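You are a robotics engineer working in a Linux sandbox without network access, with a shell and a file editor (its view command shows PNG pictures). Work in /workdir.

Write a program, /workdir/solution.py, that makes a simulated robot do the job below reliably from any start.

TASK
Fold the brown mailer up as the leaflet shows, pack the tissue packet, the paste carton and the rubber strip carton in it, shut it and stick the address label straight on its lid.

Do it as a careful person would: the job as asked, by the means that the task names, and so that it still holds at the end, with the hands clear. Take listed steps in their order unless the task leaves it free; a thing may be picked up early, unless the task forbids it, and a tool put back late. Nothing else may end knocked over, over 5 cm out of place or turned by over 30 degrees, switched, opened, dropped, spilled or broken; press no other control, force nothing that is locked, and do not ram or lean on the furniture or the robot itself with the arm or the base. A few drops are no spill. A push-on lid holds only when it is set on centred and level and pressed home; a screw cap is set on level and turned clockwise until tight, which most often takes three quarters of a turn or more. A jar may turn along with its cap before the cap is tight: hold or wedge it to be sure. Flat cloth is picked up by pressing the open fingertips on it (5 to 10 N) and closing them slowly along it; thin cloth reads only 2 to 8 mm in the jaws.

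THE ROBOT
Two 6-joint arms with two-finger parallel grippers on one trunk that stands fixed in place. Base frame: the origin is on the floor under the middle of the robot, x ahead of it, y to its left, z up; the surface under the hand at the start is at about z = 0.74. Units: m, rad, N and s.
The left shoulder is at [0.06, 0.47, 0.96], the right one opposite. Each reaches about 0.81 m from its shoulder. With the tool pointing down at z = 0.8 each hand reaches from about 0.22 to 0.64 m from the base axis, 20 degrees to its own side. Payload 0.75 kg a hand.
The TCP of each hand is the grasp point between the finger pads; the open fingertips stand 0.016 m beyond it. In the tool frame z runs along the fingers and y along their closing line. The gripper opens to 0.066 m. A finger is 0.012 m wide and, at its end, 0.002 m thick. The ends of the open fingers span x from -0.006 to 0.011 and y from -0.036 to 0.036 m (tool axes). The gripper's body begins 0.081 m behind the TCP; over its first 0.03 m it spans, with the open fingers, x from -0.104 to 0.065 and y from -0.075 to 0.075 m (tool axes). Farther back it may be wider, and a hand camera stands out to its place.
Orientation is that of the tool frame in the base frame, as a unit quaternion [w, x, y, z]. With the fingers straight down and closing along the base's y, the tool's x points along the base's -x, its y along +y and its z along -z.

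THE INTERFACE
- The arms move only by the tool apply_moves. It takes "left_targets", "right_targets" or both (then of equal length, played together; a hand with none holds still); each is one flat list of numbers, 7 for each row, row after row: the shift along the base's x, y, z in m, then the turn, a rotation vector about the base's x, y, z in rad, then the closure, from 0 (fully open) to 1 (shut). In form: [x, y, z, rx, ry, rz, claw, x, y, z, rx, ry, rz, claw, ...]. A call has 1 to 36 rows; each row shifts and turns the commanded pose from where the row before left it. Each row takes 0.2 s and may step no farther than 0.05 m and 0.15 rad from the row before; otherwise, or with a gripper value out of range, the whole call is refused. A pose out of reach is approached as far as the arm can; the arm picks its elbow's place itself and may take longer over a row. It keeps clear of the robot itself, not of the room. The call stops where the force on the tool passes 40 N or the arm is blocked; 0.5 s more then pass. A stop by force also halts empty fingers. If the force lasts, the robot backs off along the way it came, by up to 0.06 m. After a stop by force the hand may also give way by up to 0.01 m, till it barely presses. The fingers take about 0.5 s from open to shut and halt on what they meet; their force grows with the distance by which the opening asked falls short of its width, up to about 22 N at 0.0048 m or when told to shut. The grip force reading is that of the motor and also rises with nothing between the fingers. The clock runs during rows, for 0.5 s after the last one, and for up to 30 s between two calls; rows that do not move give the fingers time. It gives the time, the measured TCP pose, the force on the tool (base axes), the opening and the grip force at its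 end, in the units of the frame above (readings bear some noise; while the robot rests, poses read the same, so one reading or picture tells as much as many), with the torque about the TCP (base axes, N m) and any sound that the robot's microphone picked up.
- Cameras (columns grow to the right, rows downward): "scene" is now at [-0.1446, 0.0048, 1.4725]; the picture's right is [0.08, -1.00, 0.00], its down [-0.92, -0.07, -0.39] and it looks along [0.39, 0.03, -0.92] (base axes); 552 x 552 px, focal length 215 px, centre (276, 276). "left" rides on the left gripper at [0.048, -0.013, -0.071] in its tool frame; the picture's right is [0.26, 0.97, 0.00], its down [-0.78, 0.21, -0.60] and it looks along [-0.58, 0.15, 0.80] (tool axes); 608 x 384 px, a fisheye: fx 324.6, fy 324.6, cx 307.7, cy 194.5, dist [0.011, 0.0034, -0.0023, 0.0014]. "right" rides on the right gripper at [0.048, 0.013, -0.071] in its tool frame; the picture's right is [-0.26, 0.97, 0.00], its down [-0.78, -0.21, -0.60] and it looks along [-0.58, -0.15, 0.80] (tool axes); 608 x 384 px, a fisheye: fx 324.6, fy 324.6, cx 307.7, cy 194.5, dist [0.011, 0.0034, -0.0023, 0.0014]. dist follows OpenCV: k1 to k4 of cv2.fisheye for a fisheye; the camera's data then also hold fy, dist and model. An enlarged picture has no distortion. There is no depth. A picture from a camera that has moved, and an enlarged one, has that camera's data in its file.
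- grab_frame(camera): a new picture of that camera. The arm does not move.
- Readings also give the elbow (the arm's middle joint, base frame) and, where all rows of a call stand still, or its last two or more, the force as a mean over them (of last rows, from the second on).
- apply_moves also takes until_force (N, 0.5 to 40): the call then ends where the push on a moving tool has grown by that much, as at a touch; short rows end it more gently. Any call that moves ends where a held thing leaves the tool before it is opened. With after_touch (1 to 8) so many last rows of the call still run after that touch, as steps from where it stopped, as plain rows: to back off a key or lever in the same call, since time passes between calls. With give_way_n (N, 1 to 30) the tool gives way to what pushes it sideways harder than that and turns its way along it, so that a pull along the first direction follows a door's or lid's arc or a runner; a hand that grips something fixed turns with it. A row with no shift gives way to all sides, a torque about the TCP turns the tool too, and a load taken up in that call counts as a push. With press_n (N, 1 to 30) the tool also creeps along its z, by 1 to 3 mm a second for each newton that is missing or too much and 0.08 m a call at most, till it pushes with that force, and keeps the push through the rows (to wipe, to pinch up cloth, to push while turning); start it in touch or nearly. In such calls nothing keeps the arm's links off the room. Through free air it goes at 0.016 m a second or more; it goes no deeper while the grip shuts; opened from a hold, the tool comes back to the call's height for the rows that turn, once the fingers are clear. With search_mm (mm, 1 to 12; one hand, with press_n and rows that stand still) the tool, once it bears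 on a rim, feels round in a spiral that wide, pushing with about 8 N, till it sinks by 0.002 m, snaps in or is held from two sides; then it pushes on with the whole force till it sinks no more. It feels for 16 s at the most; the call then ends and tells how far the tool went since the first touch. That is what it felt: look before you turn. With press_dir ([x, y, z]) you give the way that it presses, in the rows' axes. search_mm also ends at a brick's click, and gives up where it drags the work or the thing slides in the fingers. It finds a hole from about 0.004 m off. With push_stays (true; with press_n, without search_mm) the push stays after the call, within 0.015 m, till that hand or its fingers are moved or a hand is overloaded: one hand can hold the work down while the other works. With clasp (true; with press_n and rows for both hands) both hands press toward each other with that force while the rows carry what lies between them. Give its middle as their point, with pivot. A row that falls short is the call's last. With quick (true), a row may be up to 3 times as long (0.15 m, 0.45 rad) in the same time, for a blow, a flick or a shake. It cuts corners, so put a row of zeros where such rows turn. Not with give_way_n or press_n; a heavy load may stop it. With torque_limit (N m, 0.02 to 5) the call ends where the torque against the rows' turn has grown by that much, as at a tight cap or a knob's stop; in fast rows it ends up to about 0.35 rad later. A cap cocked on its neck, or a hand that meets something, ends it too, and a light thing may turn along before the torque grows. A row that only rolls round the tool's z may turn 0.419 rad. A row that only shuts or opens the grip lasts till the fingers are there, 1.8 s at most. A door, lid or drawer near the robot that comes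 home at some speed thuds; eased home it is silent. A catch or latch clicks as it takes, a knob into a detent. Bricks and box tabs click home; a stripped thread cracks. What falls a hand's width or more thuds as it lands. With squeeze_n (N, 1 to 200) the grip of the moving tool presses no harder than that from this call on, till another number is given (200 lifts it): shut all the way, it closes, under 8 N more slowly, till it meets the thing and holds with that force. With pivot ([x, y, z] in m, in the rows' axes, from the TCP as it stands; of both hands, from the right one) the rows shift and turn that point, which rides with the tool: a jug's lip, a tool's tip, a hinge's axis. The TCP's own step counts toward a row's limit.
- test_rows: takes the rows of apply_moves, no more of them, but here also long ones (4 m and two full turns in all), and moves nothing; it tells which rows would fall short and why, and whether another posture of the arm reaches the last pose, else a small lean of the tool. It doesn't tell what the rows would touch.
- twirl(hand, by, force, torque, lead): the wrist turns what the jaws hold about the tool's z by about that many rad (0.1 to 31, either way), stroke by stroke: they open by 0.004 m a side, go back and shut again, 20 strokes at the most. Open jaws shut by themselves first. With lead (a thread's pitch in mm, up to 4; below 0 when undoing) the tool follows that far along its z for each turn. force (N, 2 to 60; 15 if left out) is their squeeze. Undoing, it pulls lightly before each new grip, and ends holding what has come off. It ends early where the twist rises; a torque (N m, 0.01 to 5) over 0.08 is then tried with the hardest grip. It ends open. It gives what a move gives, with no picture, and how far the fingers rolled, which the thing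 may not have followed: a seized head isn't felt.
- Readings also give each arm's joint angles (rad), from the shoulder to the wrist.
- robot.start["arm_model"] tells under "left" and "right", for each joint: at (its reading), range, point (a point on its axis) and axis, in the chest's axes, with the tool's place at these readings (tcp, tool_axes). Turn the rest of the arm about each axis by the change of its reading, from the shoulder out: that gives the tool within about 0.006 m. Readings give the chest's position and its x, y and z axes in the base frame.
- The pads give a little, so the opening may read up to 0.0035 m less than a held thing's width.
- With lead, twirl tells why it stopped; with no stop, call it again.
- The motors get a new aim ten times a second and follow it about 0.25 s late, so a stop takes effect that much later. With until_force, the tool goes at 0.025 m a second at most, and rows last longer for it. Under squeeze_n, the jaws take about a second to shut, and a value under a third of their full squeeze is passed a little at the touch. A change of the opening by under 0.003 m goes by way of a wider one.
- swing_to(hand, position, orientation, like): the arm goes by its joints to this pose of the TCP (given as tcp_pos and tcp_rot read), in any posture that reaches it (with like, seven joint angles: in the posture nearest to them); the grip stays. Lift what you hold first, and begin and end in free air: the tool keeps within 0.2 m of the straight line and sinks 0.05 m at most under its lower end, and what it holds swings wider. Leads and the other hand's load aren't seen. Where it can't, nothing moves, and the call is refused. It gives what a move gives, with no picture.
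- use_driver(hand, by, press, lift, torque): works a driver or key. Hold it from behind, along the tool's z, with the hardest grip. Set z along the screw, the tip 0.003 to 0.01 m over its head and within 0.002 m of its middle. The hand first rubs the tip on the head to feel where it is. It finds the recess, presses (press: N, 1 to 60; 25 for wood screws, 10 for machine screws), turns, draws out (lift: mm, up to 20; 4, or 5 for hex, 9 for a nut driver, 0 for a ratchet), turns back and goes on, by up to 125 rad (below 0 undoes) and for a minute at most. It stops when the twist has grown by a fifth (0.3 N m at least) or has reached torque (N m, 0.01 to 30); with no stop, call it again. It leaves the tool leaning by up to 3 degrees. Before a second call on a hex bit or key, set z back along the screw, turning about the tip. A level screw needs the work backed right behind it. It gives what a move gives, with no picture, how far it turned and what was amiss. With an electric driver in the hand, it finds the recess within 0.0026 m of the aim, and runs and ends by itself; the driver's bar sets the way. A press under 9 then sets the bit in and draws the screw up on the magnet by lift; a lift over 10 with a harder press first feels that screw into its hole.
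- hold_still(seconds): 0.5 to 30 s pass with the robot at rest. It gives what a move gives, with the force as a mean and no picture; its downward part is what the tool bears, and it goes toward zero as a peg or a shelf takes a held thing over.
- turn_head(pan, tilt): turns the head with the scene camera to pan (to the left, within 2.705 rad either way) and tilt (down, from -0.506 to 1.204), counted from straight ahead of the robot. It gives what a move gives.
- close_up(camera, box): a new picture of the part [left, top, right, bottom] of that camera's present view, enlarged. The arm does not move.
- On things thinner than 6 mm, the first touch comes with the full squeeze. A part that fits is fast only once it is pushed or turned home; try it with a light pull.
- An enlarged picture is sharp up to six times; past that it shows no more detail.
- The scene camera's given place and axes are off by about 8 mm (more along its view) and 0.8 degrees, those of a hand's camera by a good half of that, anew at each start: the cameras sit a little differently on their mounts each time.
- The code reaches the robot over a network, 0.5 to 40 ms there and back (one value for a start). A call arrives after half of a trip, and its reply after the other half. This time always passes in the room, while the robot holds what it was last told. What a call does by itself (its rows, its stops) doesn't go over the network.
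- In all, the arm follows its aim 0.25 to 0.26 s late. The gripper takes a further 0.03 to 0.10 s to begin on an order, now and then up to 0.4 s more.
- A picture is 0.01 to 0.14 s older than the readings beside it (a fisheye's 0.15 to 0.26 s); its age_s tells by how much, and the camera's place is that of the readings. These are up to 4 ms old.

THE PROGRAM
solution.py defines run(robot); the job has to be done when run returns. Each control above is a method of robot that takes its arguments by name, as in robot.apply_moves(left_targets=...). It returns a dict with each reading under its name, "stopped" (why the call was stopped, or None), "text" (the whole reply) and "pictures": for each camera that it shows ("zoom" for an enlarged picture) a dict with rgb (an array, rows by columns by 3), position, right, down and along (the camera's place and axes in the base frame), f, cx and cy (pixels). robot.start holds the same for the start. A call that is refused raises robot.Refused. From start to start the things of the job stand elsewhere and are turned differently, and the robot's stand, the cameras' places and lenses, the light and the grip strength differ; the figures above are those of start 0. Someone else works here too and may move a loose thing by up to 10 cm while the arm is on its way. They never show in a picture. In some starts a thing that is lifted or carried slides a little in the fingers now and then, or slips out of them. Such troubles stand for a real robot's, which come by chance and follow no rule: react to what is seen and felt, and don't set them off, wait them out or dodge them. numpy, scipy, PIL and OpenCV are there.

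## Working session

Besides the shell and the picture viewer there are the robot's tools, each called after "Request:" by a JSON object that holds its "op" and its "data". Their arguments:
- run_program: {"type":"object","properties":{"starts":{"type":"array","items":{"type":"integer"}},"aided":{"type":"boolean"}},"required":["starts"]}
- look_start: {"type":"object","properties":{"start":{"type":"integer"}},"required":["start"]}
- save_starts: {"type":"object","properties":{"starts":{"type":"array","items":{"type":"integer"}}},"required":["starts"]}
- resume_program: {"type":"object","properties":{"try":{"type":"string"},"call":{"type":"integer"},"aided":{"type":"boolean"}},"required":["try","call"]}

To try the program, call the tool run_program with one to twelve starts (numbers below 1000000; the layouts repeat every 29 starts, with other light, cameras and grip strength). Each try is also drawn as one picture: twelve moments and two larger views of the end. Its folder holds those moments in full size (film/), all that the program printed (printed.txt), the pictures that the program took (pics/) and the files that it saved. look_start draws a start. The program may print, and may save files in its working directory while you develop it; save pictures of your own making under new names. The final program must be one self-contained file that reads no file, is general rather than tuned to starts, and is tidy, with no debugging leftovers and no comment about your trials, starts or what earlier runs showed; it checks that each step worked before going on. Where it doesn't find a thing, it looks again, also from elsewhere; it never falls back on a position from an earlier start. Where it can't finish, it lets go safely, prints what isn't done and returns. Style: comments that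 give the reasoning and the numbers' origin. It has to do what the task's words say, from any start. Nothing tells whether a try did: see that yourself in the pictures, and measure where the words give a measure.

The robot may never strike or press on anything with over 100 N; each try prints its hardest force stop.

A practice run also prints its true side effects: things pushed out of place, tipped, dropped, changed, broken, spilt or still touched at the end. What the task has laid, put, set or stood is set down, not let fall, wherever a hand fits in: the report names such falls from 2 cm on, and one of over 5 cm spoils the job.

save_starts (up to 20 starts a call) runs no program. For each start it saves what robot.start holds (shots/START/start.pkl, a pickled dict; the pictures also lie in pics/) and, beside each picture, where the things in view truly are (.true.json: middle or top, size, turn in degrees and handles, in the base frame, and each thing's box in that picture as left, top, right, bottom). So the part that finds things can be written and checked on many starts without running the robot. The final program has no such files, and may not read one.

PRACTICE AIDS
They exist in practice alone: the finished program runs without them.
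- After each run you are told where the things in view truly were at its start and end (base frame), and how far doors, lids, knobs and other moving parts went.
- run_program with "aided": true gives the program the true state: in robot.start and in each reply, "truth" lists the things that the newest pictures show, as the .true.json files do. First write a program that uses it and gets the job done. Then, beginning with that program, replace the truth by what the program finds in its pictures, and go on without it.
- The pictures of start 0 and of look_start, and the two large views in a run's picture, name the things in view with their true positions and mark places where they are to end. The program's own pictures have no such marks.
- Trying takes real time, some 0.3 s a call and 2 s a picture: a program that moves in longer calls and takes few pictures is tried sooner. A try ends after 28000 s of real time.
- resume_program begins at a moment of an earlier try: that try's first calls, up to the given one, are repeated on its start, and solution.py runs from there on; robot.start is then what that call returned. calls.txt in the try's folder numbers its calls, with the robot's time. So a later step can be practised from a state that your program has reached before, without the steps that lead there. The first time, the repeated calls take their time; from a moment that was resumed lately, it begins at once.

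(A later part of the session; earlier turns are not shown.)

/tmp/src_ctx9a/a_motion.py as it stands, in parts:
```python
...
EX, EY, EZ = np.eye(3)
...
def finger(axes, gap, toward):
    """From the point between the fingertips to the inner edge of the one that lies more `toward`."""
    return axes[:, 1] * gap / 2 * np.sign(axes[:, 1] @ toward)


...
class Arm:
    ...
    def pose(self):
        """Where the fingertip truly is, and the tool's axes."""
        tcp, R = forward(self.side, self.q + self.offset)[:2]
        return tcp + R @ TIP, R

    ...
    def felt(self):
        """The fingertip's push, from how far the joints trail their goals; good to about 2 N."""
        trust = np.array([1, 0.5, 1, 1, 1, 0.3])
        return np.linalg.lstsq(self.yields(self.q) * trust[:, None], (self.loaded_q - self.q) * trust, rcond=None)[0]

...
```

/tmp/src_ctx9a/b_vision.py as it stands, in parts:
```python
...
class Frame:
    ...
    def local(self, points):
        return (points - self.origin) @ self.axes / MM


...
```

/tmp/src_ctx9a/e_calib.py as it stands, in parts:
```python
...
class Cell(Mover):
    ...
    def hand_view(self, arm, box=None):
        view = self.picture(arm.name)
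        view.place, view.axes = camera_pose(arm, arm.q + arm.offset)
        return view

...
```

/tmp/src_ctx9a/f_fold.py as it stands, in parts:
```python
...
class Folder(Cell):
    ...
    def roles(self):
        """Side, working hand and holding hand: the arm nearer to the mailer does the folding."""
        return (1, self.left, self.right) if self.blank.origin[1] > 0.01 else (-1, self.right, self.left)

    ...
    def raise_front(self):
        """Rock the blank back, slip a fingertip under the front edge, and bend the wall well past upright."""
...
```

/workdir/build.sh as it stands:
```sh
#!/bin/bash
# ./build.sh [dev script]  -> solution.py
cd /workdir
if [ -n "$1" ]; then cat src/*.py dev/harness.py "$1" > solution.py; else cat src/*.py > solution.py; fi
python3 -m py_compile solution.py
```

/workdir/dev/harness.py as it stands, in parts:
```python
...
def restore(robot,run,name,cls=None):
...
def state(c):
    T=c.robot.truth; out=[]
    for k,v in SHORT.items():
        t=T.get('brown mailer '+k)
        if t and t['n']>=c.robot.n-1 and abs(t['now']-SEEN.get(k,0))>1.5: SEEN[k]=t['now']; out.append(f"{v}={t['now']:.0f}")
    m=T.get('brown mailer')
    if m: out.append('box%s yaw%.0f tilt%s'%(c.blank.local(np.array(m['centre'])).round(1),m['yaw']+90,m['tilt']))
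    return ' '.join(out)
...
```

Request:
{"op": "run_program", "data": {"starts": [0,7,10,27,1,23,15,18], "aided": true}}

```text
start 0: the program ran to its end; ended at 922 s after 337 calls; force stops 0; side effects: none; picture: runs/077_start0/film.png
truly, at the start (base frame, m): brown mailer middle [0.244, 0.014, 0.75], turned -90.0 degrees; tissue packet middle [0.465, 0.354, 0.757], turned -59.0 degrees; brown mailer inside top [0.248, 0.014, 0.752], turned -90.0 degrees; paste carton middle [0.433, 0.242, 0.758], turned 9.0 degrees; rubber strip carton middle [0.368, 0.419, 0.757], turned 106.0 degrees; address label middle [0.314, -0.306, 0.824], turned -90.0 degrees; brown mailer back wall middle [0.32, 0.014, 0.75], turned to -0.0 degrees (shut 90.0, open 0.0); brown mailer right back ear middle [0.318, -0.097, 0.75], turned to 0.0 degrees (shut 90.0, open 0.0); brown mailer right lid wing middle [0.394, -0.09, 0.75], turned to 0.0 degrees (shut 90.0, open 0.0); brown mailer lid middle [0.395, 0.013, 0.75], turned to -0.0 degrees (shut 90.0, open 0.0); packing board middle [0.316, 0.014, 0.744], turned -90.0 degrees; brown mailer right outer wall middle [0.243, -0.108, 0.75], turned to 0.0 degrees (shut 90.0, open 0.0); brown mailer tuck flap middle [0.466, 0.013, 0.75], turned to -0.0 degrees (shut 90.0, open 0.0); brown mailer right wall top middle [0.243, -0.141, 0.75], turned to -0.0 degrees (shut 90.0, open 0.0); brown mailer left lid wing middle [0.396, 0.116, 0.75], turned to 0.0 degrees (shut 90.0, open 0.0); brown mailer left back ear middle [0.319, 0.124, 0.75], turned to 0.0 degrees (shut 90.0, open 0.0)
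truly, at the end (base frame, m): brown mailer middle [0.317, -0.022, 0.75], turned -79.0 degrees; tissue packet middle [0.465, 0.354, 0.757], turned -59.0 degrees; brown mailer inside top [0.321, -0.021, 0.752], turned -79.0 degrees; paste carton middle [0.388, 0.294, 0.758], turned 0.0 degrees; rubber strip carton middle [0.368, 0.419, 0.757], turned 106.0 degrees; address label middle [0.314, -0.306, 0.824], turned -90.0 degrees; label feeder middle [0.374, -0.307, 0.786], turned -90.0 degrees; bare wing panel middle [0.289, -0.595, 0.753], turned 90.0 degrees; bare tail panel middle [0.29, -0.67, 0.753], turned -90.0 degrees; ring weight middle [0.42, -0.61, 0.75], turned -90.0 degrees; brown mailer right inner wall middle [0.352, -0.205, 0.751], turned to -0.0 degrees (shut 90.0, open 0.0); brown mailer left inner wall middle [0.283, 0.161, 0.751], turned to 0.0 degrees (shut 90.0, open 0.0); ring weight middle [0.485, -0.61, 0.75], turned -90.0 degrees; ring weight middle [0.42, -0.675, 0.75], turned -90.0 degrees; brown mailer right wall top middle [0.346, -0.174, 0.751], turned to 0.0 degrees (shut 90.0, open 0.0); brown mailer right front ear middle [0.264, -0.144, 0.751], turned to 0.8 degrees (shut 90.0, open 0.0)
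truly, parts that move: brown mailer back wall turns from 90 (shut) to 0 (open) degrees: -0 at the start, -0 to 142.4 on the way, 74.6 at the end; brown mailer right back ear turns from 90 (shut) to 0 (open) degrees: 0 at the start, -1.2 to 143.9 on the way, 83.7 at the end; brown mailer right lid wing turns from 90 (shut) to 0 (open) degrees: 0 at the start, -32.1 to 2.3 on the way, 0.6 at the end; brown mailer lid turns from 90 (shut) to 0 (open) degrees: -0 at the start, -2.9 to 9.3 on the way, 0.2 at the end; brown mailer right outer wall turns from 90 (shut) to 0 (open) degrees: 0 at the start, 0 to 1.6 on the way, 0 at the end; brown mailer tuck flap turns from 90 (shut) to 0 (open) degrees: -0 at the start, -0 to 1.4 on the way, 1.4 at the end; brown mailer right wall top turns from 90 (shut) to 0 (open) degrees: -0 at the start, -0 to -0 on the way, 0 at the end; brown mailer left lid wing turns from 90 (shut) to 0 (open) degrees: 0 at the start, 0 to 54 on the way, 22.5 at the end
ox[143.9  -5.7   2. ] yaw6 tilt0
 L104 B=42 lw=19 (388 15 6)
 L119 B=83 lw=13 (384 15 5)
CKPT back 120
 L142 B=74 F=90 (385 14 6)
CKPT walls 143
 L167 lfe=86 lbe=86 lw=29 (385 13 5)
 L192 B=70 rfe=86 rbe=86 (384 14 5)
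CKPT ears 193
     r [-54.8 -55.   28.1] F[ 0.  -1.1 -1.7] B=70 rbe=84 rw=0 box[139.9  -6.6   1. ] yaw5 tilt0
     l [-25.4 161.8  27.4] F[-0.7  0.4  1.9] r [-52.8 -60.5  11.2] F[-0.8 -1.7  1.6] lbe=87 box[139.9  -6.6   1. ] yaw5 tilt0
 L209 lo=48 rfe=1 F=0 (384 14 5)
     l [ 1.8 92.   3.3] F[-3.3  3.  -1.1] lbe=49 lw=22 box[114.9 -10.5   1. ] yaw6 tilt0
     l [-1.  95.1  3.4] F[-0.9  1.3 -0.4] box[115.9 -10.5   1. ] yaw6 tilt0
     l [ 1.7 95.6  3.7] F[-0.1 -0.5 -2.7] box[115.9 -11.5   1. ] yaw6 tilt0
     l [ 0.2 96.5  3.6] F[-1.4  0.8 -1.4] box[115.9 -12.5   1. ] yaw6 tilt0
     l [-8.9 97.6 36.1] F[ 0.2  0.9 -0.5] box[115.9 -12.5   1. ] yaw6 tilt0
 L237 lo=90 lw=22 (360 8 6)
     r [-54.3 -55.2  27.2] F[-0.6 -1.   1.2] box[115.9 -12.5   1. ] yaw6 tilt0
 L243  (360 8 6)
     l [ 0.7 91.8  3.3] F[-0.5  1.  -3. ] box[103.8 -17.4   1. ] yaw7 tilt0
     l [-1.  95.   3.4] F[ 0.6 -0.2 -1.6] box[103.8 -18.4   1. ] yaw7 tilt0
     l [-4.  93.9  3.5] F[-0.2  2.2 -0.4] box[105.8 -20.4   1. ] yaw7 tilt0
     l [-1.7 93.2  3.3] F[-0.   1.3 -1.6] box[105.8 -21.4   1. ] yaw7 tilt0
     l [ -8.4 100.   36. ] F[0.3 1.  1. ] box[106.8 -21.4   1. ] yaw7 tilt0
 L272 B=79 (351 -1 7)
     r [-53.8 -54.8  29.2] F[0.  1.4 0.3] B=79 box[106.8 -21.4   1. ] yaw7 tilt0
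 L277  (351 -1 7)
     l [-0.8 93.7  4.5] F[-1.5  2.3 -0.9] B=76 lbe=42 box[ 82.7 -34.3   1. ] yaw9 tilt0
     l [-1.2 94.3  5.8] F[-1.4  2.1 -0.7] box[ 82.7 -30.3   1. ] yaw9 tilt0
     l [-0.4 92.6  6.7] F[-0.8  1.4 -1. ] box[ 82.7 -29.3   1. ] yaw9 tilt0
     l [-1.5 93.9  6.1] F[-0.9  1.4 -0.5] box[ 82.7 -29.3   1. ] yaw9 tilt0
     l [ -8.1 100.6  35.6] F[ 0.3  0.1 -0.2] box[ 82.8 -26.3   1. ] yaw8 tilt0
 L304 B=75 (327 -6 8)
     r [-52.2 -54.2  31.3] F[-0.6  0.4  0.2] box[ 82.8 -26.3   1. ] yaw8 tilt0
 L310  (327 -6 8)
     l [ 3.3 99.1  3.7] F[-0.5  0.4  0.8] box[ 62.7 -32.1   1. ] yaw11 tilt0
     l [  1.9 101.1   3.8] F[-0.  -0.2  1.4] lbe=37 box[ 65.7 -35.2   1. ] yaw12 tilt0
     l [  1.3 102.2   3.9] F[ 0.5 -0.3  1.8] box[ 67.7 -37.2   1. ] yaw12 tilt0
     l [  2.9 102.5   3.7] F[-0.5 -0.4  1.1] lbe=34 box[ 69.7 -39.2   1. ] yaw12 tilt0
     l [-4.4 98.3 38.6] F[-0.6  0.8 -0.1] lbe=42 box[ 72.7 -39.2   1. ] yaw11 tilt0
 L337 B=84 lt=90 (317 -19 11)
NOT DONE folding the left side wall

start 7: the program ran to its end; ended at 642 s after 249 calls; force stops 0; side effects: none; picture: runs/077_start7/film.png
truly, at the start (base frame, m): brown mailer middle [0.282, -0.014, 0.75], turned -90.0 degrees; tissue packet middle [0.442, 0.23, 0.757], turned -15.0 degrees; brown mailer inside top [0.286, -0.014, 0.752], turned -90.0 degrees; paste carton middle [0.376, 0.364, 0.758], turned 138.0 degrees; rubber strip carton middle [0.34, 0.25, 0.757], turned 94.0 degrees; address label middle [0.353, -0.334, 0.824], turned -90.0 degrees; brown mailer right back ear middle [0.357, -0.125, 0.75], turned to 0.0 degrees (shut 90.0, open 0.0); brown mailer back wall middle [0.359, -0.014, 0.75], turned to -0.0 degrees (shut 90.0, open 0.0); brown mailer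 right outer wall middle [0.282, -0.136, 0.75], turned to 0.0 degrees (shut 90.0, open 0.0); packing board middle [0.354, -0.014, 0.744], turned -90.0 degrees; brown mailer right lid wing middle [0.433, -0.118, 0.75], turned to 0.0 degrees (shut 90.0, open 0.0); brown mailer lid middle [0.434, -0.015, 0.75], turned to -0.0 degrees (shut 90.0, open 0.0); brown mailer right wall top middle [0.281, -0.169, 0.75], turned to -0.0 degrees (shut 90.0, open 0.0); brown mailer right inner wall middle [0.281, -0.2, 0.75], turned to -0.0 degrees (shut 90.0, open 0.0); brown mailer right front ear middle [0.207, -0.124, 0.75], turned to -0.0 degrees (shut 90.0, open 0.0); brown mailer front wall middle [0.206, -0.014, 0.75], turned to 0.0 degrees (shut 90.0, open 0.0)
truly, at the end (base frame, m): brown mailer middle [0.38, -0.01, 0.75], turned -95.0 degrees; tissue packet middle [0.462, 0.273, 0.757], turned -3.0 degrees; brown mailer inside top [0.384, -0.01, 0.752], turned -95.0 degrees; paste carton middle [0.375, 0.364, 0.758], turned 138.0 degrees; rubber strip carton middle [0.329, 0.288, 0.757], turned -1.0 degrees; address label middle [0.353, -0.334, 0.824], turned -90.0 degrees; label feeder middle [0.413, -0.334, 0.786], turned -90.0 degrees; bare wing panel middle [0.339, -0.645, 0.753], turned 90.0 degrees; brown mailer right inner wall middle [0.364, -0.195, 0.751], turned to -0.0 degrees (shut 90.0, open 0.0); bare tail panel middle [0.34, -0.72, 0.753], turned -90.0 degrees; brown mailer left inner wall middle [0.396, 0.176, 0.751], turned to -0.0 degrees (shut 90.0, open 0.0); brown mailer right wall top middle [0.366, -0.164, 0.751], turned to -0.0 degrees (shut 90.0, open 0.0); brown mailer right lid wing middle [0.442, -0.117, 0.852], turned to 18.0 degrees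 (shut 90.0, open 0.0); brown mailer left wall top middle [0.393, 0.144, 0.751], turned to -0.0 degrees (shut 90.0, open 0.0); brown mailer right outer wall middle [0.369, -0.132, 0.751], turned to 0.1 degrees (shut 90.0, open 0.0); brown mailer right front ear middle [0.296, -0.113, 0.751], turned to 0.1 degrees (shut 90.0, open 0.0)
truly, parts that move: brown mailer right back ear turns from 90 (shut) to 0 (open) degrees: 0 at the start, -12.7 to 157.1 on the way, 92.1 at the end; brown mailer back wall turns from 90 (shut) to 0 (open) degrees: -0 at the start, -0 to 142.2 on the way, 73.5 at the end; brown mailer right outer wall turns from 90 (shut) to 0 (open) degrees: 0 at the start, 0 to 0.1 on the way, 0.1 at the end; brown mailer right lid wing turns from 90 (shut) to 0 (open) degrees: 0 at the start, 0 to 39.5 on the way, 18 at the end; brown mailer lid turns from 90 (shut) to 0 (open) degrees: -0 at the start, -2.8 to 8.1 on the way, -0.6 at the end; brown mailer right wall top turns from 90 (shut) to 0 (open) degrees: -0 at the start, -0 to -0 on the way, -0 at the end; brown mailer right inner wall turns from 90 (shut) to 0 (open) degrees: -0 at the start, -0 to -0 on the way, -0 at the end; brown mailer right front ear turns from 90 (shut) to 0 (open) degrees: -0 at the start, -0 to 0.1 on the way, 0.1 at the end
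blank [286.8 -10.6] off [4.8 3.4]
 L56  (287 -11 0)
 L76  (287 -11 0)
CKPT aside 79
 L105 rw=16 (289 -11 1)
     r [113.3 -74.7  73.6] F[ 6.7 -0.8 -1.3] B=42 Lid=4 rw=21 box[-9.7 -3.5  2. ] yaw-3 tilt0
 L126 B=43 lw=-4 rw=19 (389 -6 -6)
 L141 B=83 rw=13 (386 -8 -5)
CKPT back 142
     r [ 2.7 -7.2 23.3] F[ 1.   0.5 -0.5] B=74 Lid=-0 lw=-6 box[94.2  1.6  1. ] yaw-5 tilt0
 L164 F=90 B=74 (386 -7 -5)
CKPT walls 165
 L187 B=68 lfe=86 lbe=86 (385 -8 -5)
 L210 B=73 rbe=86 rw=18 (385 -7 -5)
 L224  (385 -7 -5)
folding the right ears in: a hand met something on its way
 L232  (385 -7 -5)
 L249  (385 -7 -5)
NOT DONE folding the right ears in

start 10: the program ran to its end; ended at 544 s after 216 calls; force stops 0; side effects: none; picture: runs/077_start10/film.png
truly, at the start (base frame, m): brown mailer middle [0.34, 0.085, 0.75], turned -90.0 degrees; tissue packet middle [0.499, 0.337, 0.757], turned 123.0 degrees; brown mailer inside top [0.344, 0.085, 0.752], turned -90.0 degrees; paste carton middle [0.306, 0.474, 0.758], turned 6.0 degrees; rubber strip carton middle [0.41, 0.38, 0.757], turned 12.0 degrees; address label middle [0.41, -0.235, 0.824], turned -90.0 degrees; brown mailer left inner wall middle [0.341, 0.272, 0.75], turned to -0.0 degrees (shut 90.0, open 0.0); brown mailer left wall top middle [0.341, 0.24, 0.75], turned to -0.0 degrees (shut 90.0, open 0.0); brown mailer right front ear middle [0.264, -0.024, 0.75], turned to -0.0 degrees (shut 90.0, open 0.0); brown mailer left outer wall middle [0.341, 0.208, 0.75], turned to 0.0 degrees (shut 90.0, open 0.0); brown mailer right outer wall middle [0.339, -0.037, 0.75], turned to 0.0 degrees (shut 90.0, open 0.0); brown mailer right wall top middle [0.339, -0.069, 0.75], turned to -0.0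 degrees (shut 90.0, open 0.0); brown mailer left back ear middle [0.416, 0.195, 0.75], turned to 0.0 degrees (shut 90.0, open 0.0); brown mailer right inner wall middle [0.338, -0.101, 0.75], turned to -0.0 degrees (shut 90.0, open 0.0); brown mailer front wall middle [0.264, 0.086, 0.75], turned to 0.0 degrees (shut 90.0, open 0.0); brown mailer right back ear middle [0.414, -0.026, 0.75], turned to 0.0 degrees (shut 90.0, open 0.0)
truly, at the end (base frame, m): brown mailer middle [0.38, 0.077, 0.75], turned -83.0 degrees; tissue packet middle [0.502, 0.404, 0.757], turned 89.0 degrees; brown mailer inside top [0.384, 0.078, 0.752], turned -83.0 degrees; paste carton middle [0.306, 0.474, 0.758], turned 6.0 degrees; rubber strip carton middle [0.41, 0.38, 0.757], turned 12.0 degrees; address label middle [0.41, -0.235, 0.824], turned -90.0 degrees; bare wing panel middle [0.389, -0.545, 0.753], turned 90.0 degrees; brown mailer left inner wall middle [0.358, 0.262, 0.751], turned to 0.0 degrees (shut 90.0, open 0.0); bare tail panel middle [0.39, -0.62, 0.753], turned -90.0 degrees; brown mailer left wall top middle [0.362, 0.231, 0.751], turned to 0.0 degrees (shut 90.0, open 0.0); brown mailer left lid wing middle [0.451, 0.187, 0.848], turned to 23.1 degrees (shut 90.0, open 0.0); label feeder middle [0.47, -0.236, 0.786], turned -90.0 degrees; brown mailer left outer wall middle [0.366, 0.199, 0.751], turned to 0.1 degrees (shut 90.0, open 0.0); brown mailer left front ear middle [0.293, 0.178, 0.751], turned to 0.6 degrees (shut 90.0, open 0.0); brown mailer left back ear middle [0.409, 0.174, 0.784], turned to 83.1 degrees (shut 90.0, open 0.0); ring weight middle [0.52, -0.56, 0.75], turned -90.0 degrees
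truly, parts that move: brown mailer left inner wall turns from 90 (shut) to 0 (open) degrees: -0 at the start, -0 to -0 on the way, 0 at the end; brown mailer left wall top turns from 90 (shut) to 0 (open) degrees: -0 at the start, -0 to -0 on the way, 0 at the end; brown mailer right front ear turns from 90 (shut) to 0 (open) degrees: -0 at the start, -0 to 1.2 on the way, 0.9 at the end; brown mailer left outer wall turns from 90 (shut) to 0 (open) degrees: 0 at the start, 0 to 0.7 on the way, 0.1 at the end; brown mailer right outer wall turns from 90 (shut) to 0 (open) degrees: 0 at the start, 0 to 3.3 on the way, 0.1 at the end; brown mailer right wall top turns from 90 (shut) to 0 (open) degrees: -0 at the start, -0 to 0.2 on the way, 0.1 at the end; brown mailer left back ear turns from 90 (shut) to 0 (open) degrees: 0 at the start, -21.1 to 142.4 on the way, 83.1 at the end; brown mailer right inner wall turns from 90 (shut) to 0 (open) degrees: -0 at the start, -0 to -0 on the way, 0 at the end
blank [343.4  81. ] off [ 3.4 -4. ]
 L55  (343 81 0)
CKPT aside 58
 L81 lw=16 (345 81 -1)
     l [114.   75.9  74.1] F[0.9 6.2 1.1] B=48 lw=22 box[-2.6  5.   1. ] yaw1 tilt0
 L103 B=44 (390 78 5)
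     l [ -1.4  67.9 105.6] F[-1.   4.1 -3.3] B=107 Lid=2 lw=6 box[26.6 -0.3  1. ] yaw5 tilt0
 L118 B=82 lw=13 (382 76 6)
CKPT back 119
 L141 F=90 B=71 (383 76 7)
CKPT walls 142
     l [ 82.2 127.7  24.6] F[-1.9 -9.3 -6.7] B=72 lbe=-21 lw=13 box[37.6 -0.1  1. ] yaw7 tilt0
     l [ 82.8 126.9  22.4] F[-2.8 -8.  -5.7] box[36.6 -0.1  1. ] yaw7 tilt0
     l [ 82.4 127.1  22.3] F[-2.3 -8.5 -5.8] box[36.6 -0.1  1. ] yaw7 tilt0
     l [ 80.8 127.3  19.1] F[-1.5 -8.6 -5.2] B=70 lbe=-19 box[36.6 -0.1  1. ] yaw7 tilt0
folding the left ears in: a hand met something on its way
     l [ 70.1 150.9  47.1] F[0.1 7.4 4.9] B=72 lbe=-6 box[36.6 -1.1  1. ] yaw7 tilt0
 L166 lbe=-6 (383 74 7)
 L190 B=65 lbe=83 lw=23 (383 74 7)
folding the left ears in: a hand met something on its way
 L198  (383 73 7)
     r [ 18.9 -18.    3.7] F[-4.6 -3.3  4.8] B=66 Lid=-1 lbe=83 lw=23 rw=-3 box[36.6 -3.1  1. ] yaw7 tilt0
 L216  (383 73 7)
NOT DONE folding the left ears in

start 27: the program ran to its end; ended at 512 s after 202 calls; force stops 0; side effects: none; picture: runs/077_start27/film.png
truly, at the start (base frame, m): brown mailer middle [0.389, 0.076, 0.75], turned -90.0 degrees; tissue packet middle [0.604, 0.388, 0.757], turned 16.0 degrees; brown mailer inside top [0.393, 0.076, 0.752], turned -90.0 degrees; paste carton middle [0.347, 0.349, 0.758], turned 10.0 degrees; rubber strip carton middle [0.355, 0.432, 0.757], turned 22.0 degrees; address label middle [0.464, -0.243, 0.824], turned -90.0 degrees; brown mailer right front ear middle [0.315, -0.035, 0.75], turned to -0.0 degrees (shut 90.0, open 0.0); brown mailer right outer wall middle [0.39, -0.046, 0.75], turned to 0.0 degrees (shut 90.0, open 0.0); brown mailer right wall top middle [0.391, -0.079, 0.75], turned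 to -0.0 degrees (shut 90.0, open 0.0); brown mailer right inner wall middle [0.391, -0.11, 0.75], turned to -0.0 degrees (shut 90.0, open 0.0); brown mailer right back ear middle [0.465, -0.034, 0.75], turned to 0.0 degrees (shut 90.0, open 0.0); brown mailer front wall middle [0.313, 0.076, 0.75], turned to 0.0 degrees (shut 90.0, open 0.0); brown mailer left inner wall middle [0.388, 0.263, 0.75], turned to -0.0 degrees (shut 90.0, open 0.0); brown mailer back wall middle [0.466, 0.077, 0.75], turned to -0.0 degrees (shut 90.0, open 0.0); packing board middle [0.461, 0.077, 0.744], turned -90.0 degrees; brown mailer left wall top middle [0.388, 0.231, 0.75], turned to -0.0 degrees (shut 90.0, open 0.0)
truly, at the end (base frame, m): brown mailer middle [0.394, 0.075, 0.75], turned -91.0 degrees; tissue packet middle [0.604, 0.387, 0.757], turned 16.0 degrees; brown mailer inside top [0.398, 0.075, 0.752], turned -91.0 degrees; paste carton middle [0.381, 0.357, 0.758], turned 0.0 degrees; rubber strip carton middle [0.355, 0.432, 0.757], turned 22.0 degrees; address label middle [0.464, -0.244, 0.824], turned -90.0 degrees; bare wing panel middle [0.439, -0.545, 0.753], turned 90.0 degrees; brown mailer left inner wall middle [0.396, 0.262, 0.751], turned to -0.0 degrees (shut 90.0, open 0.0); brown mailer left wall top middle [0.396, 0.23, 0.751], turned to -0.0 degrees (shut 90.0, open 0.0); brown mailer left front ear middle [0.32, 0.186, 0.751], turned to 0.2 degrees (shut 90.0, open 0.0); bare tail panel middle [0.44, -0.62, 0.753], turned -90.0 degrees; brown mailer left outer wall middle [0.395, 0.198, 0.751], turned to 0.1 degrees (shut 90.0, open 0.0); brown mailer left lid wing middle [0.476, 0.176, 0.849], turned to 22.9 degrees (shut 90.0, open 0.0); brown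 mailer left back ear middle [0.435, 0.167, 0.784], turned to 84.1 degrees (shut 90.0, open 0.0); label feeder middle [0.525, -0.243, 0.786], turned -90.0 degrees; bare wing panel middle [0.439, -0.7, 0.753], turned -90.0 degrees
truly, parts that move: brown mailer right front ear turns from 90 (shut) to 0 (open) degrees: -0 at the start, -0 to 0.2 on the way, 0.1 at the end; brown mailer right outer wall turns from 90 (shut) to 0 (open) degrees: 0 at the start, 0 to 0.7 on the way, 0.5 at the end; brown mailer right wall top turns from 90 (shut) to 0 (open) degrees: -0 at the start, -0 to -0 on the way, -0 at the end; brown mailer right inner wall turns from 90 (shut) to 0 (open) degrees: -0 at the start, -0 to -0 on the way, -0 at the end; brown mailer right back ear turns from 90 (shut) to 0 (open) degrees: 0 at the start, -1.2 to 0.2 on the way, -1 at the end; brown mailer front wall turns from 90 (shut) to 0 (open) degrees: 0 at the start, 0 to 1.3 on the way, 1.1 at the end; brown mailer left inner wall turns from 90 (shut) to 0 (open) degrees: -0 at the start, -0 to -0 on the way, -0 at the end; brown mailer back wall turns from 90 (shut) to 0 (open) degrees: -0 at the start, -0 to 143 on the way, 66.8 at the end
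blank [399.   71.6] off [10.  -4.4]
 L55  (399 72 0)
CKPT aside 58
 L82 lw=16 (400 71 0)
 L105 B=84 lw=13 (401 72 0)
CKPT back 106
 L128 F=90 B=74 (405 73 0)
CKPT walls 129
 L152 B=66 lbe=84 lw=23 (405 72 0)
 L169  (405 72 0)
 L186  (404 72 0)
 L202  (404 71 -1)
NOT DONE folding the left ears in

start 1: the program ran to its end; ended at 690 s after 265 calls; force stops 0; side effects: none; picture: runs/077_start1/film.png
truly, at the start (base frame, m): brown mailer middle [0.341, -0.078, 0.75], turned -89.0 degrees; tissue packet middle [0.436, 0.253, 0.757], turned 22.0 degrees; brown mailer inside top [0.345, -0.078, 0.752], turned -89.0 degrees; paste carton middle [0.464, 0.117, 0.758], turned -34.0 degrees; rubber strip carton middle [0.56, 0.254, 0.757], turned 76.0 degrees; address label middle [0.416, -0.397, 0.824], turned -89.0 degrees; brown mailer left inner wall middle [0.339, 0.108, 0.75], turned to -0.0 degrees (shut 90.0, open 0.0); brown mailer left wall top middle [0.339, 0.077, 0.75], turned to -0.0 degrees (shut 90.0, open 0.0); brown mailer left outer wall middle [0.34, 0.045, 0.75], turned to 0.0 degrees (shut 90.0, open 0.0); brown mailer left back ear middle [0.415, 0.033, 0.75], turned to 0.0 degrees (shut 90.0, open 0.0); brown mailer left front ear middle [0.265, 0.032, 0.75], turned to -0.0 degrees (shut 90.0, open 0.0); brown mailer right outer wall middle [0.342, -0.2, 0.75], turned to 0.0 degrees (shut 90.0, open 0.0); brown mailer left lid wing middle [0.491, 0.026, 0.75], turned to 0.0 degrees (shut 90.0, open 0.0); brown mailer right front ear middle [0.267, -0.189, 0.75], turned to -0.0 degrees (shut 90.0, open 0.0); brown mailer right wall top middle [0.342, -0.233, 0.75], turned to -0.0 degrees (shut 90.0, open 0.0); brown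 mailer front wall middle [0.265, -0.079, 0.75], turned to 0.0 degrees (shut 90.0, open 0.0)
truly, at the end (base frame, m): brown mailer middle [0.386, -0.073, 0.75], turned -92.0 degrees; tissue packet middle [0.436, 0.253, 0.757], turned 22.0 degrees; brown mailer inside top [0.39, -0.073, 0.752], turned -92.0 degrees; paste carton middle [0.305, 0.203, 0.758], turned 1.0 degrees; rubber strip carton middle [0.56, 0.255, 0.757], turned 76.0 degrees; address label middle [0.416, -0.397, 0.824], turned -89.0 degrees; label feeder middle [0.477, -0.396, 0.786], turned -89.0 degrees; brown mailer right inner wall middle [0.379, -0.259, 0.751], turned to -0.0 degrees (shut 90.0, open 0.0); brown mailer right wall top middle [0.38, -0.228, 0.751], turned to -0.0 degrees (shut 90.0, open 0.0); brown mailer right lid wing middle [0.447, -0.176, 0.853], turned to 28.1 degrees (shut 90.0, open 0.0); brown mailer right front ear middle [0.307, -0.181, 0.751], turned to 0.1 degrees (shut 90.0, open 0.0); brown mailer right outer wall middle [0.381, -0.196, 0.751], turned to 0.1 degrees (shut 90.0, open 0.0); bare wing panel middle [0.389, -0.695, 0.753], turned 90.0 degrees; brown mailer right back ear middle [0.417, -0.165, 0.782], turned to 88.4 degrees (shut 90.0, open 0.0); brown mailer left inner wall middle [0.392, 0.113, 0.752], turned to 0.1 degrees (shut 90.0, open 0.0); brown mailer tuck flap middle [0.479, -0.076, 0.919], turned to 0.1 degrees (shut 90.0, open 0.0)
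truly, parts that move: brown mailer left inner wall turns from 90 (shut) to 0 (open) degrees: -0 at the start, -0 to 0.2 on the way, 0.1 at the end; brown mailer left wall top turns from 90 (shut) to 0 (open) degrees: -0 at the start, -0 to 0.4 on the way, 0.3 at the end; brown mailer left outer wall turns from 90 (shut) to 0 (open) degrees: 0 at the start, 0 to 3.8 on the way, 0.6 at the end; brown mailer left back ear turns from 90 (shut) to 0 (open) degrees: 0 at the start, -1.3 to 148.1 on the way, 86.7 at the end; brown mailer left front ear turns from 90 (shut) to 0 (open) degrees: -0 at the start, -0 to 1.3 on the way, 1 at the end; brown mailer right outer wall turns from 90 (shut) to 0 (open) degrees: 0 at the start, 0 to 0.2 on the way, 0.1 at the end; brown mailer left lid wing turns from 90 (shut) to 0 (open) degrees: 0 at the start, 0 to 1.5 on the way, 1.1 at the end; brown mailer right front ear turns from 90 (shut) to 0 (open) degrees: -0 at the start, -0 to 0.2 on the way, 0.1 at the end
blank [344.9 -80.9] off [ 3.9 -2.9]
 L54  (345 -81 1)
CKPT aside 57
     r [151.3 -95.3  26.4] F[ 1.   1.1 -2. ] rw=8 box[-3.9  2.9  2. ] yaw1 tilt0
 L80 rw=8 (345 -81 1)
 L105 rw=22 (345 -79 0)
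 L127 B=43 (388 -75 -4)
 L142 B=84 rw=14 (386 -77 -3)
CKPT back 143
     r [ 2.9 -6.8 22.9] F[0.1 0.2 0.8] B=74 box[41.2  5.7  1. ] yaw-2 tilt0
 L166 F=90 B=74 (390 -78 -2)
CKPT walls 167
 L194 B=70 lfe=86 lbe=86 (390 -78 -2)
 L218 B=75 rbe=88 rw=28 (390 -77 -2)
 L233  (390 -77 -2)
 L249  (390 -76 -2)
 L265  (390 -76 -2)
NOT DONE folding the right ears in

start 23: the program ran to its end; ended at 559 s after 223 calls; force stops 0; side effects: none; picture: runs/077_start23/film.png
truly, at the start (base frame, m): brown mailer middle [0.395, 0.035, 0.75], turned -90.0 degrees; tissue packet middle [0.52, 0.418, 0.757], turned -74.0 degrees; brown mailer inside top [0.399, 0.035, 0.752], turned -90.0 degrees; paste carton middle [0.621, 0.195, 0.758], turned -72.0 degrees; rubber strip carton middle [0.31, 0.295, 0.757], turned -99.0 degrees; address label middle [0.466, -0.285, 0.824], turned -90.0 degrees; brown mailer right front ear middle [0.32, -0.075, 0.75], turned to -0.0 degrees (shut 90.0, open 0.0); brown mailer right outer wall middle [0.394, -0.087, 0.75], turned to 0.0 degrees (shut 90.0, open 0.0); brown mailer right wall top middle [0.394, -0.12, 0.75], turned to -0.0 degrees (shut 90.0, open 0.0); brown mailer right inner wall middle [0.394, -0.151, 0.75], turned to -0.0 degrees (shut 90.0, open 0.0); brown mailer front wall middle [0.319, 0.036, 0.75], turned to 0.0 degrees (shut 90.0, open 0.0); brown mailer right back ear middle [0.47, -0.076, 0.75], turned to 0.0 degrees (shut 90.0, open 0.0); brown mailer left inner wall middle [0.396, 0.221, 0.75], turned to -0.0 degrees (shut 90.0, open 0.0); brown mailer left wall top middle [0.396, 0.19, 0.75], turned to -0.0 degrees (shut 90.0, open 0.0); brown mailer back wall middle [0.472, 0.035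, 0.75], turned to -0.0 degrees (shut 90.0, open 0.0); packing board middle [0.467, 0.035, 0.744], turned -90.0 degrees
truly, at the end (base frame, m): brown mailer middle [0.398, 0.035, 0.75], turned -93.0 degrees; tissue packet middle [0.519, 0.418, 0.757], turned -74.0 degrees; brown mailer inside top [0.402, 0.034, 0.752], turned -93.0 degrees; paste carton middle [0.587, 0.316, 0.758], turned 0.0 degrees; rubber strip carton middle [0.334, 0.331, 0.757], turned 0.0 degrees; address label middle [0.466, -0.286, 0.824], turned -90.0 degrees; bare wing panel middle [0.44, -0.595, 0.753], turned 90.0 degrees; brown mailer left inner wall middle [0.407, 0.221, 0.751], turned to 0.0 degrees (shut 90.0, open 0.0); label feeder middle [0.526, -0.286, 0.786], turned -90.0 degrees; brown mailer left wall top middle [0.405, 0.189, 0.751], turned to -0.0 degrees (shut 90.0, open 0.0); brown mailer left front ear middle [0.328, 0.149, 0.751], turned to 0.3 degrees (shut 90.0, open 0.0); bare tail panel middle [0.44, -0.67, 0.753], turned -90.0 degrees; brown mailer left outer wall middle [0.404, 0.157, 0.751], turned to 0.1 degrees (shut 90.0, open 0.0); brown mailer right inner wall middle [0.388, -0.152, 0.751], turned to -0.0 degrees (shut 90.0, open 0.0); brown mailer left lid wing middle [0.49, 0.132, 0.847], turned to 19.7 degrees (shut 90.0, open 0.0); brown mailer left back ear middle [0.443, 0.124, 0.784], turned to 86.3 degrees (shut 90.0, open 0.0)
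truly, parts that move: brown mailer right front ear turns from 90 (shut) to 0 (open) degrees: -0 at the start, -0 to 0.3 on the way, 0.2 at the end; brown mailer right outer wall turns from 90 (shut) to 0 (open) degrees: 0 at the start, 0 to 0.8 on the way, 0.6 at the end; brown mailer right wall top turns from 90 (shut) to 0 (open) degrees: -0 at the start, -0 to -0 on the way, -0 at the end; brown mailer right inner wall turns from 90 (shut) to 0 (open) degrees: -0 at the start, -0 to -0 on the way, -0 at the end; brown mailer front wall turns from 90 (shut) to 0 (open) degrees: 0 at the start, 0 to 0.9 on the way, 0.3 at the end; brown mailer right back ear turns from 90 (shut) to 0 (open) degrees: 0 at the start, -1.2 to 0.3 on the way, -1 at the end; brown mailer left inner wall turns from 90 (shut) to 0 (open) degrees: -0 at the start, -0 to -0 on the way, 0 at the end; brown mailer left wall top turns from 90 (shut) to 0 (open) degrees: -0 at the start, -0 to -0 on the way, -0 at the end
blank [398.2  35.7] off [3.2 0.7]
 L58  (398 36 0)
 L77  (398 36 0)
CKPT aside 80
 L104 lw=16 (398 36 -1)
 L126 B=83 lw=13 (397 36 -2)
CKPT back 127
     l [ 1.6  7.1 23.5] F[ 1.1 -0.7 -0.1] B=74 box[-0.2  0.3  1. ] yaw-3 tilt0
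 L149 F=90 B=73 (401 37 -3)
CKPT walls 150
 L172 B=64 lbe=86 lw=20 (401 37 -3)
 L189  (401 36 -3)
 L206  (401 36 -3)
 L223  (401 36 -3)
NOT DONE folding the left ears in

start 15: the program ran to its end; ended at 5 s after 5 calls; force stops 0; side effects: none; picture: runs/077_start15/film.png
truly, at the start (base frame, m): brown mailer middle [0.386, -0.11, 0.75], turned -90.0 degrees; tissue packet middle [0.576, 0.213, 0.757], turned 97.0 degrees; brown mailer inside top [0.39, -0.11, 0.752], turned -90.0 degrees; paste carton middle [0.32, 0.13, 0.758], turned -178.0 degrees; rubber strip carton middle [0.414, 0.203, 0.757], turned -75.0 degrees; address label middle [0.461, -0.43, 0.824], turned -90.0 degrees; brown mailer left inner wall middle [0.385, 0.076, 0.75], turned to -0.0 degrees (shut 90.0, open 0.0); brown mailer left wall top middle [0.385, 0.045, 0.75], turned to -0.0 degrees (shut 90.0, open 0.0); brown mailer left outer wall middle [0.386, 0.012, 0.75], turned to 0.0 degrees (shut 90.0, open 0.0); brown mailer left front ear middle [0.311, 0.0, 0.75], turned to -0.0 degrees (shut 90.0, open 0.0); brown mailer front wall middle [0.31, -0.111, 0.75], turned to 0.0 degrees (shut 90.0, open 0.0); brown mailer right front ear middle [0.312, -0.221, 0.75], turned to -0.0 degrees (shut 90.0, open 0.0); brown mailer left back ear middle [0.461, 0.001, 0.75], turned to 0.0 degrees (shut 90.0, open 0.0); brown mailer right outer wall middle [0.387, -0.233, 0.75], turned to 0.0 degrees (shut 90.0, open 0.0); brown mailer right wall top middle [0.388, -0.265, 0.75], turned to -0.0 degrees (shut 90.0, open 0.0); brown mailer back wall middle [0.463, -0.109, 0.75], turned to -0.0 degrees (shut 90.0, open 0.0)
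truly, at the end (base frame, m): brown mailer middle [0.386, -0.11, 0.75], turned -90.0 degrees; tissue packet middle [0.576, 0.213, 0.757], turned 97.0 degrees; brown mailer inside top [0.39, -0.11, 0.752], turned -90.0 degrees; paste carton middle [0.32, 0.13, 0.758], turned -178.0 degrees; rubber strip carton middle [0.414, 0.203, 0.757], turned -75.0 degrees; address label middle [0.461, -0.43, 0.824], turned -90.0 degrees; brown mailer right inner wall middle [0.388, -0.296, 0.75], turned to -0.0 degrees (shut 90.0, open 0.0); brown mailer right wall top middle [0.388, -0.265, 0.75], turned to -0.0 degrees (shut 90.0, open 0.0); brown mailer right front ear middle [0.312, -0.221, 0.75], turned to -0.0 degrees (shut 90.0, open 0.0); label feeder middle [0.522, -0.429, 0.786], turned -90.0 degrees; brown mailer right outer wall middle [0.387, -0.233, 0.75], turned to 0.0 degrees (shut 90.0, open 0.0); brown mailer right back ear middle [0.462, -0.22, 0.75], turned to 0.0 degrees (shut 90.0, open 0.0); brown mailer front wall middle [0.31, -0.111, 0.75], turned to 0.0 degrees (shut 90.0, open 0.0); bare wing panel middle [0.439, -0.745, 0.753], turned 90.0 degrees; brown mailer right lid wing middle [0.538, -0.212, 0.75], turned to 0.0 degrees (shut 90.0, open 0.0); brown mailer back wall middle [0.463, -0.109, 0.75], turned to -0.0 degrees (shut 90.0, open 0.0)
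truly, parts that move: brown mailer left inner wall turns from 90 (shut) to 0 (open) degrees: -0 at the start, -0 to -0 on the way, -0 at the end; brown mailer left wall top turns from 90 (shut) to 0 (open) degrees: -0 at the start, -0 to -0 on the way, -0 at the end; brown mailer left outer wall turns from 90 (shut) to 0 (open) degrees: 0 at the start, 0 to 0 on the way, 0 at the end; brown mailer left front ear turns from 90 (shut) to 0 (open) degrees: -0 at the start, -0 to -0 on the way, -0 at the end; brown mailer front wall turns from 90 (shut) to 0 (open) degrees: 0 at the start, 0 to 0 on the way, 0 at the end; brown mailer right front ear turns from 90 (shut) to 0 (open) degrees: -0 at the start, -0 to -0 on the way, -0 at the end; brown mailer left back ear turns from 90 (shut) to 0 (open) degrees: 0 at the start, 0 to 0 on the way, 0 at the end; brown mailer right outer wall turns from 90 (shut) to 0 (open) degrees: 0 at the start, 0 to 0 on the way, 0 at the end
NOT DONE the flat mailer wasn't found

start 18: the program ran to its end; ended at 607 s after 242 calls; force stops 0; side effects: none; picture: runs/077_start18/film.png
truly, at the start (base frame, m): brown mailer middle [0.298, 0.025, 0.75], turned -90.0 degrees; tissue packet middle [0.362, 0.434, 0.757], turned 128.0 degrees; brown mailer inside top [0.302, 0.025, 0.752], turned -90.0 degrees; paste carton middle [0.486, 0.202, 0.758], turned 145.0 degrees; rubber strip carton middle [0.403, 0.21, 0.757], turned -101.0 degrees; address label middle [0.37, -0.295, 0.824], turned -90.0 degrees; brown mailer left inner wall middle [0.298, 0.211, 0.75], turned to -0.0 degrees (shut 90.0, open 0.0); brown mailer left wall top middle [0.298, 0.18, 0.75], turned to -0.0 degrees (shut 90.0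, open 0.0); brown mailer left outer wall middle [0.298, 0.148, 0.75], turned to 0.0 degrees (shut 90.0, open 0.0); brown mailer left back ear middle [0.373, 0.135, 0.75], turned to 0.0 degrees (shut 90.0, open 0.0); brown mailer left lid wing middle [0.449, 0.128, 0.75], turned to 0.0 degrees (shut 90.0, open 0.0); brown mailer left front ear middle [0.223, 0.135, 0.75], turned to -0.0 degrees (shut 90.0, open 0.0); brown mailer back wall middle [0.375, 0.025, 0.75], turned to -0.0 degrees (shut 90.0, open 0.0); packing board middle [0.37, 0.025, 0.744], turned -90.0 degrees; brown mailer right outer wall middle [0.298, -0.098, 0.75], turned to 0.0 degrees (shut 90.0, open 0.0); brown mailer right front ear middle [0.223, -0.085, 0.75], turned to -0.0 degrees (shut 90.0, open 0.0)
truly, at the end (base frame, m): brown mailer middle [0.389, 0.025, 0.75], turned -88.0 degrees; tissue packet middle [0.362, 0.434, 0.757], turned 128.0 degrees; brown mailer inside top [0.393, 0.025, 0.752], turned -88.0 degrees; paste carton middle [0.486, 0.306, 0.758], turned 0.0 degrees; rubber strip carton middle [0.338, 0.322, 0.757], turned 1.0 degrees; address label middle [0.37, -0.295, 0.824], turned -90.0 degrees; bare wing panel middle [0.339, -0.595, 0.753], turned 90.0 degrees; label feeder middle [0.431, -0.295, 0.786], turned -90.0 degrees; bare tail panel middle [0.34, -0.67, 0.753], turned -90.0 degrees; brown mailer left inner wall middle [0.384, 0.212, 0.751], turned to -0.0 degrees (shut 90.0, open 0.0); ring weight middle [0.47, -0.61, 0.75], turned -90.0 degrees; brown mailer left wall top middle [0.385, 0.18, 0.751], turned to -0.0 degrees (shut 90.0, open 0.0); brown mailer right inner wall middle [0.394, -0.161, 0.751], turned to -0.0 degrees (shut 90.0, open 0.0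); brown mailer left front ear middle [0.311, 0.134, 0.751], turned to 0.2 degrees (shut 90.0, open 0.0); brown mailer left lid wing middle [0.469, 0.129, 0.849], turned to 22.1 degrees (shut 90.0, open 0.0); brown mailer left outer wall middle [0.386, 0.148, 0.751], turned to 0.1 degrees (shut 90.0, open 0.0)
truly, parts that move: brown mailer left inner wall turns from 90 (shut) to 0 (open) degrees: -0 at the start, -0 to -0 on the way, -0 at the end; brown mailer left wall top turns from 90 (shut) to 0 (open) degrees: -0 at the start, -0 to -0 on the way, -0 at the end; brown mailer left outer wall turns from 90 (shut) to 0 (open) degrees: 0 at the start, 0 to 0.3 on the way, 0.1 at the end; brown mailer left back ear turns from 90 (shut) to 0 (open) degrees: 0 at the start, -14.7 to 144.8 on the way, 84.7 at the end; brown mailer left lid wing turns from 90 (shut) to 0 (open) degrees: 0 at the start, 0 to 44.6 on the way, 22.1 at the end; brown mailer left front ear turns from 90 (shut) to 0 (open) degrees: -0 at the start, -0 to 0.2 on the way, 0.2 at the end; brown mailer back wall turns from 90 (shut) to 0 (open) degrees: -0 at the start, -0 to 143.2 on the way, 66.3 at the end; brown mailer right outer wall turns from 90 (shut) to 0 (open) degrees: 0 at the start, 0 to 1.1 on the way, 0.6 at the end
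blank [299.9  27. ] off [1.9 2. ]
 L58  (300 27 0)
 L76  (300 27 0)
CKPT aside 79
 L101 lw=11 (300 26 0)
 L123 B=43 lw=17 (387 26 2)
 L140 B=84 lw=13 (389 28 2)
CKPT back 141
 L165 B=74 F=90 (392 28 2)
CKPT walls 166
 L191 B=65 lbe=86 lw=22 (391 27 2)
 L208  (391 27 2)
 L225  (391 27 2)
 L242  (391 27 2)
NOT DONE folding the left ears in
```

```bash
cd /workdir && diff /tmp/src_ctx8a/f_fold.py src/f_fold.py; diff /tmp/src_ctx8a/a_motion.py src/a_motion.py; sed -n 104,130p runs/077_start27/calls.txt | cut -c1-150; cat dev/e1.py
```

```text
88c88
<         return self.play(path)
---
>         self.play(path)
185c185
<         self.hold(holder, *[(10, -s * 81, side_on(-s, -3, pitch)) for pitch in (35, 42)])
---
>         self.hold(holder, *[(10, -s * 74, side_on(-s, -3, pitch)) for pitch in (35, 42)])
0a1,2
> from contextlib import suppress
> 
323c325
<         """Run paths side by side; `free` if they end in free air. False if the robot stopped."""
---
>         """Run paths side by side; `free` if they end in free air."""
338c340
<                 return False
---
>                 raise Blocked(self.stopped)
344d345
<         return True
369c370,371
<         if not (self.play(*paths, free=True) and self.settle(*[p.arm for p in paths], **how)):
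---
>         self.play(*paths, free=True)
>         if not self.settle(*[p.arm for p in paths], **how):
104 201.6 s close_up
105 201.6 s grab_frame
106 202.7 s hold_still
107 207.4 s apply_moves
108 208.7 s apply_moves
109 210.0 s apply_moves
110 215.6 s apply_moves
111 216.9 s apply_moves
112 220.2 s apply_moves
113 222.0 s apply_moves
114 224.5 s apply_moves
115 230.6 s apply_moves
116 231.9 s apply_moves
117 233.3 s apply_moves
118 235.6 s apply_moves
119 243.3 s apply_moves
120 249.2 s apply_moves
121 259.7 s hold_still
122 263.5 s apply_moves
123 265.0 s apply_moves
124 267.7 s apply_moves
125 272.0 s apply_moves
126 276.8 s apply_moves
127 276.8 s close_up
128 276.8 s grab_frame
129 277.8 s hold_still
130 284.8 s apply_moves
def lab(c,tag,pic=True):
    h=c.right; p=h.pose()[0]+[0,0.03,0]
    if pic: v=c.scene_view([p+[0.05,0.05,0],p-[0.05,0.05,0]]); Image.fromarray(v.rgb).save(f"s_{len(glob.glob('s_*.png')):02d}_{tag}.png")
    t=c.robot.truth['address label']; f=c.robot.truth['label feeder']
    print(tag,(np.array(t['centre'])+[*c.truth_off,0]-h.pose()[0])/MM,{k:v for k,v in t.items() if k not in('name','centre','n')},'feeder',f['centre'][:2],'F',h.felt(),'w%.1f'%(h.width/MM))
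def lb(c,tag):
    v=c.scene_view(c.box([[50,45,60],[-50,-85,60]])); Image.fromarray(v.rgb).save(f"s_{len(glob.glob('s_*.png')):02d}_{tag}.png")
    t=c.robot.truth['address label']; m=c.robot.truth['brown mailer']; F=Frame(*m['centre'][:2],rad(m['yaw']+90))
    print(tag,F.local(np.array(t['centre'])),t['yaw']-m['yaw'],{k:v for k,v in t.items() if k not in('name','centre','n','size','yaw')},state(c),'r',c.box.local(c.right.pose()[0]),c.right.felt(),'l',c.box.local(c.left.pose()[0]))
def run(robot):
    c=restore(robot,'075_start14','held',Dev); c.talk=0; h=c.right; B=c.box; l=c.left
    ax=B.axes@Rx(rad(-22))@side_on(-1,16,0)@Rz(rad(90))
    c.go(c.travel(h,B(-14.5,-43,100),ax,carries=[[0,0,0.04,0.025],[0,0,0.07,0.025]])); lb(c,'over')
    c.play(Path(h).to(B(-14.5,-43,89),speed=0.02).to(B(-14.5,-47,76),speed=0.015).to(B(-14.5,-49,66),speed=0.015)); lb(c,'laid')
    la=B.axes@leaning(1,30,0,0); print(l.ease(B(1.5,-20,60),la))
    for y in (8,-25):
        c.go(c.travel(l,B(1.5,y,72),la,0),within=0.002); c.play(Path(l).to(B(1.5,y,61),speed=0.02).to(push=-EZ*5).wait(3)); lb(c,'press')
        if y>0: c.play(Path(l).to(push=0).by(EZ*0.012),free=True)
    ckpt(c,'pressed')
    c.play(Path(h).by(EZ*0.003,gap=0.008,steps=4).wait(2)); lb(c,'open')
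    c.play(Path(h).by(B.axes@[0,-0.015,0.002],speed=0.015).by(B.axes@[0,-0.03,0.02])); lb(c,'out')
    c.play(Path(l).to(push=0).by(EZ*0.012),free=True)
    c.go(Path(l).to(B(1.5,-52,72)),within=0.002); c.play(Path(l).to(B(1.5,-52,61),speed=0.02).to(push=-EZ*5).wait(3)); c.let_go(l); c.look(); lb(c,'end')
```

```bash
cd /workdir && cat > dev/e1.py <<'EOF'
class T(Aided):
    def play(c,*p,**k):
        r=Folder.play(c,*p,**k); h=c.roles()[1]
        v=c.hand_view(h); Image.fromarray(v.rgb).save(f"s_{len(glob.glob('s_*.png')):02d}_h.png")
        print(c.robot.n,' '.join('%s %s F%s'%(q.arm.name[0],c.box.local(q.arm.pose()[0]+(finger(q.arm.goal_axes,q.arm.width,-EX) if q.arm is h else 0)),q.arm.felt()) for q in p),state(c))
def run(robot):
    c=restore(robot,'077_start27','back',T); c.robot.strict=False
    c.raise_front()
EOF
./build.sh dev/e1.py
```

```text
(no output)
```

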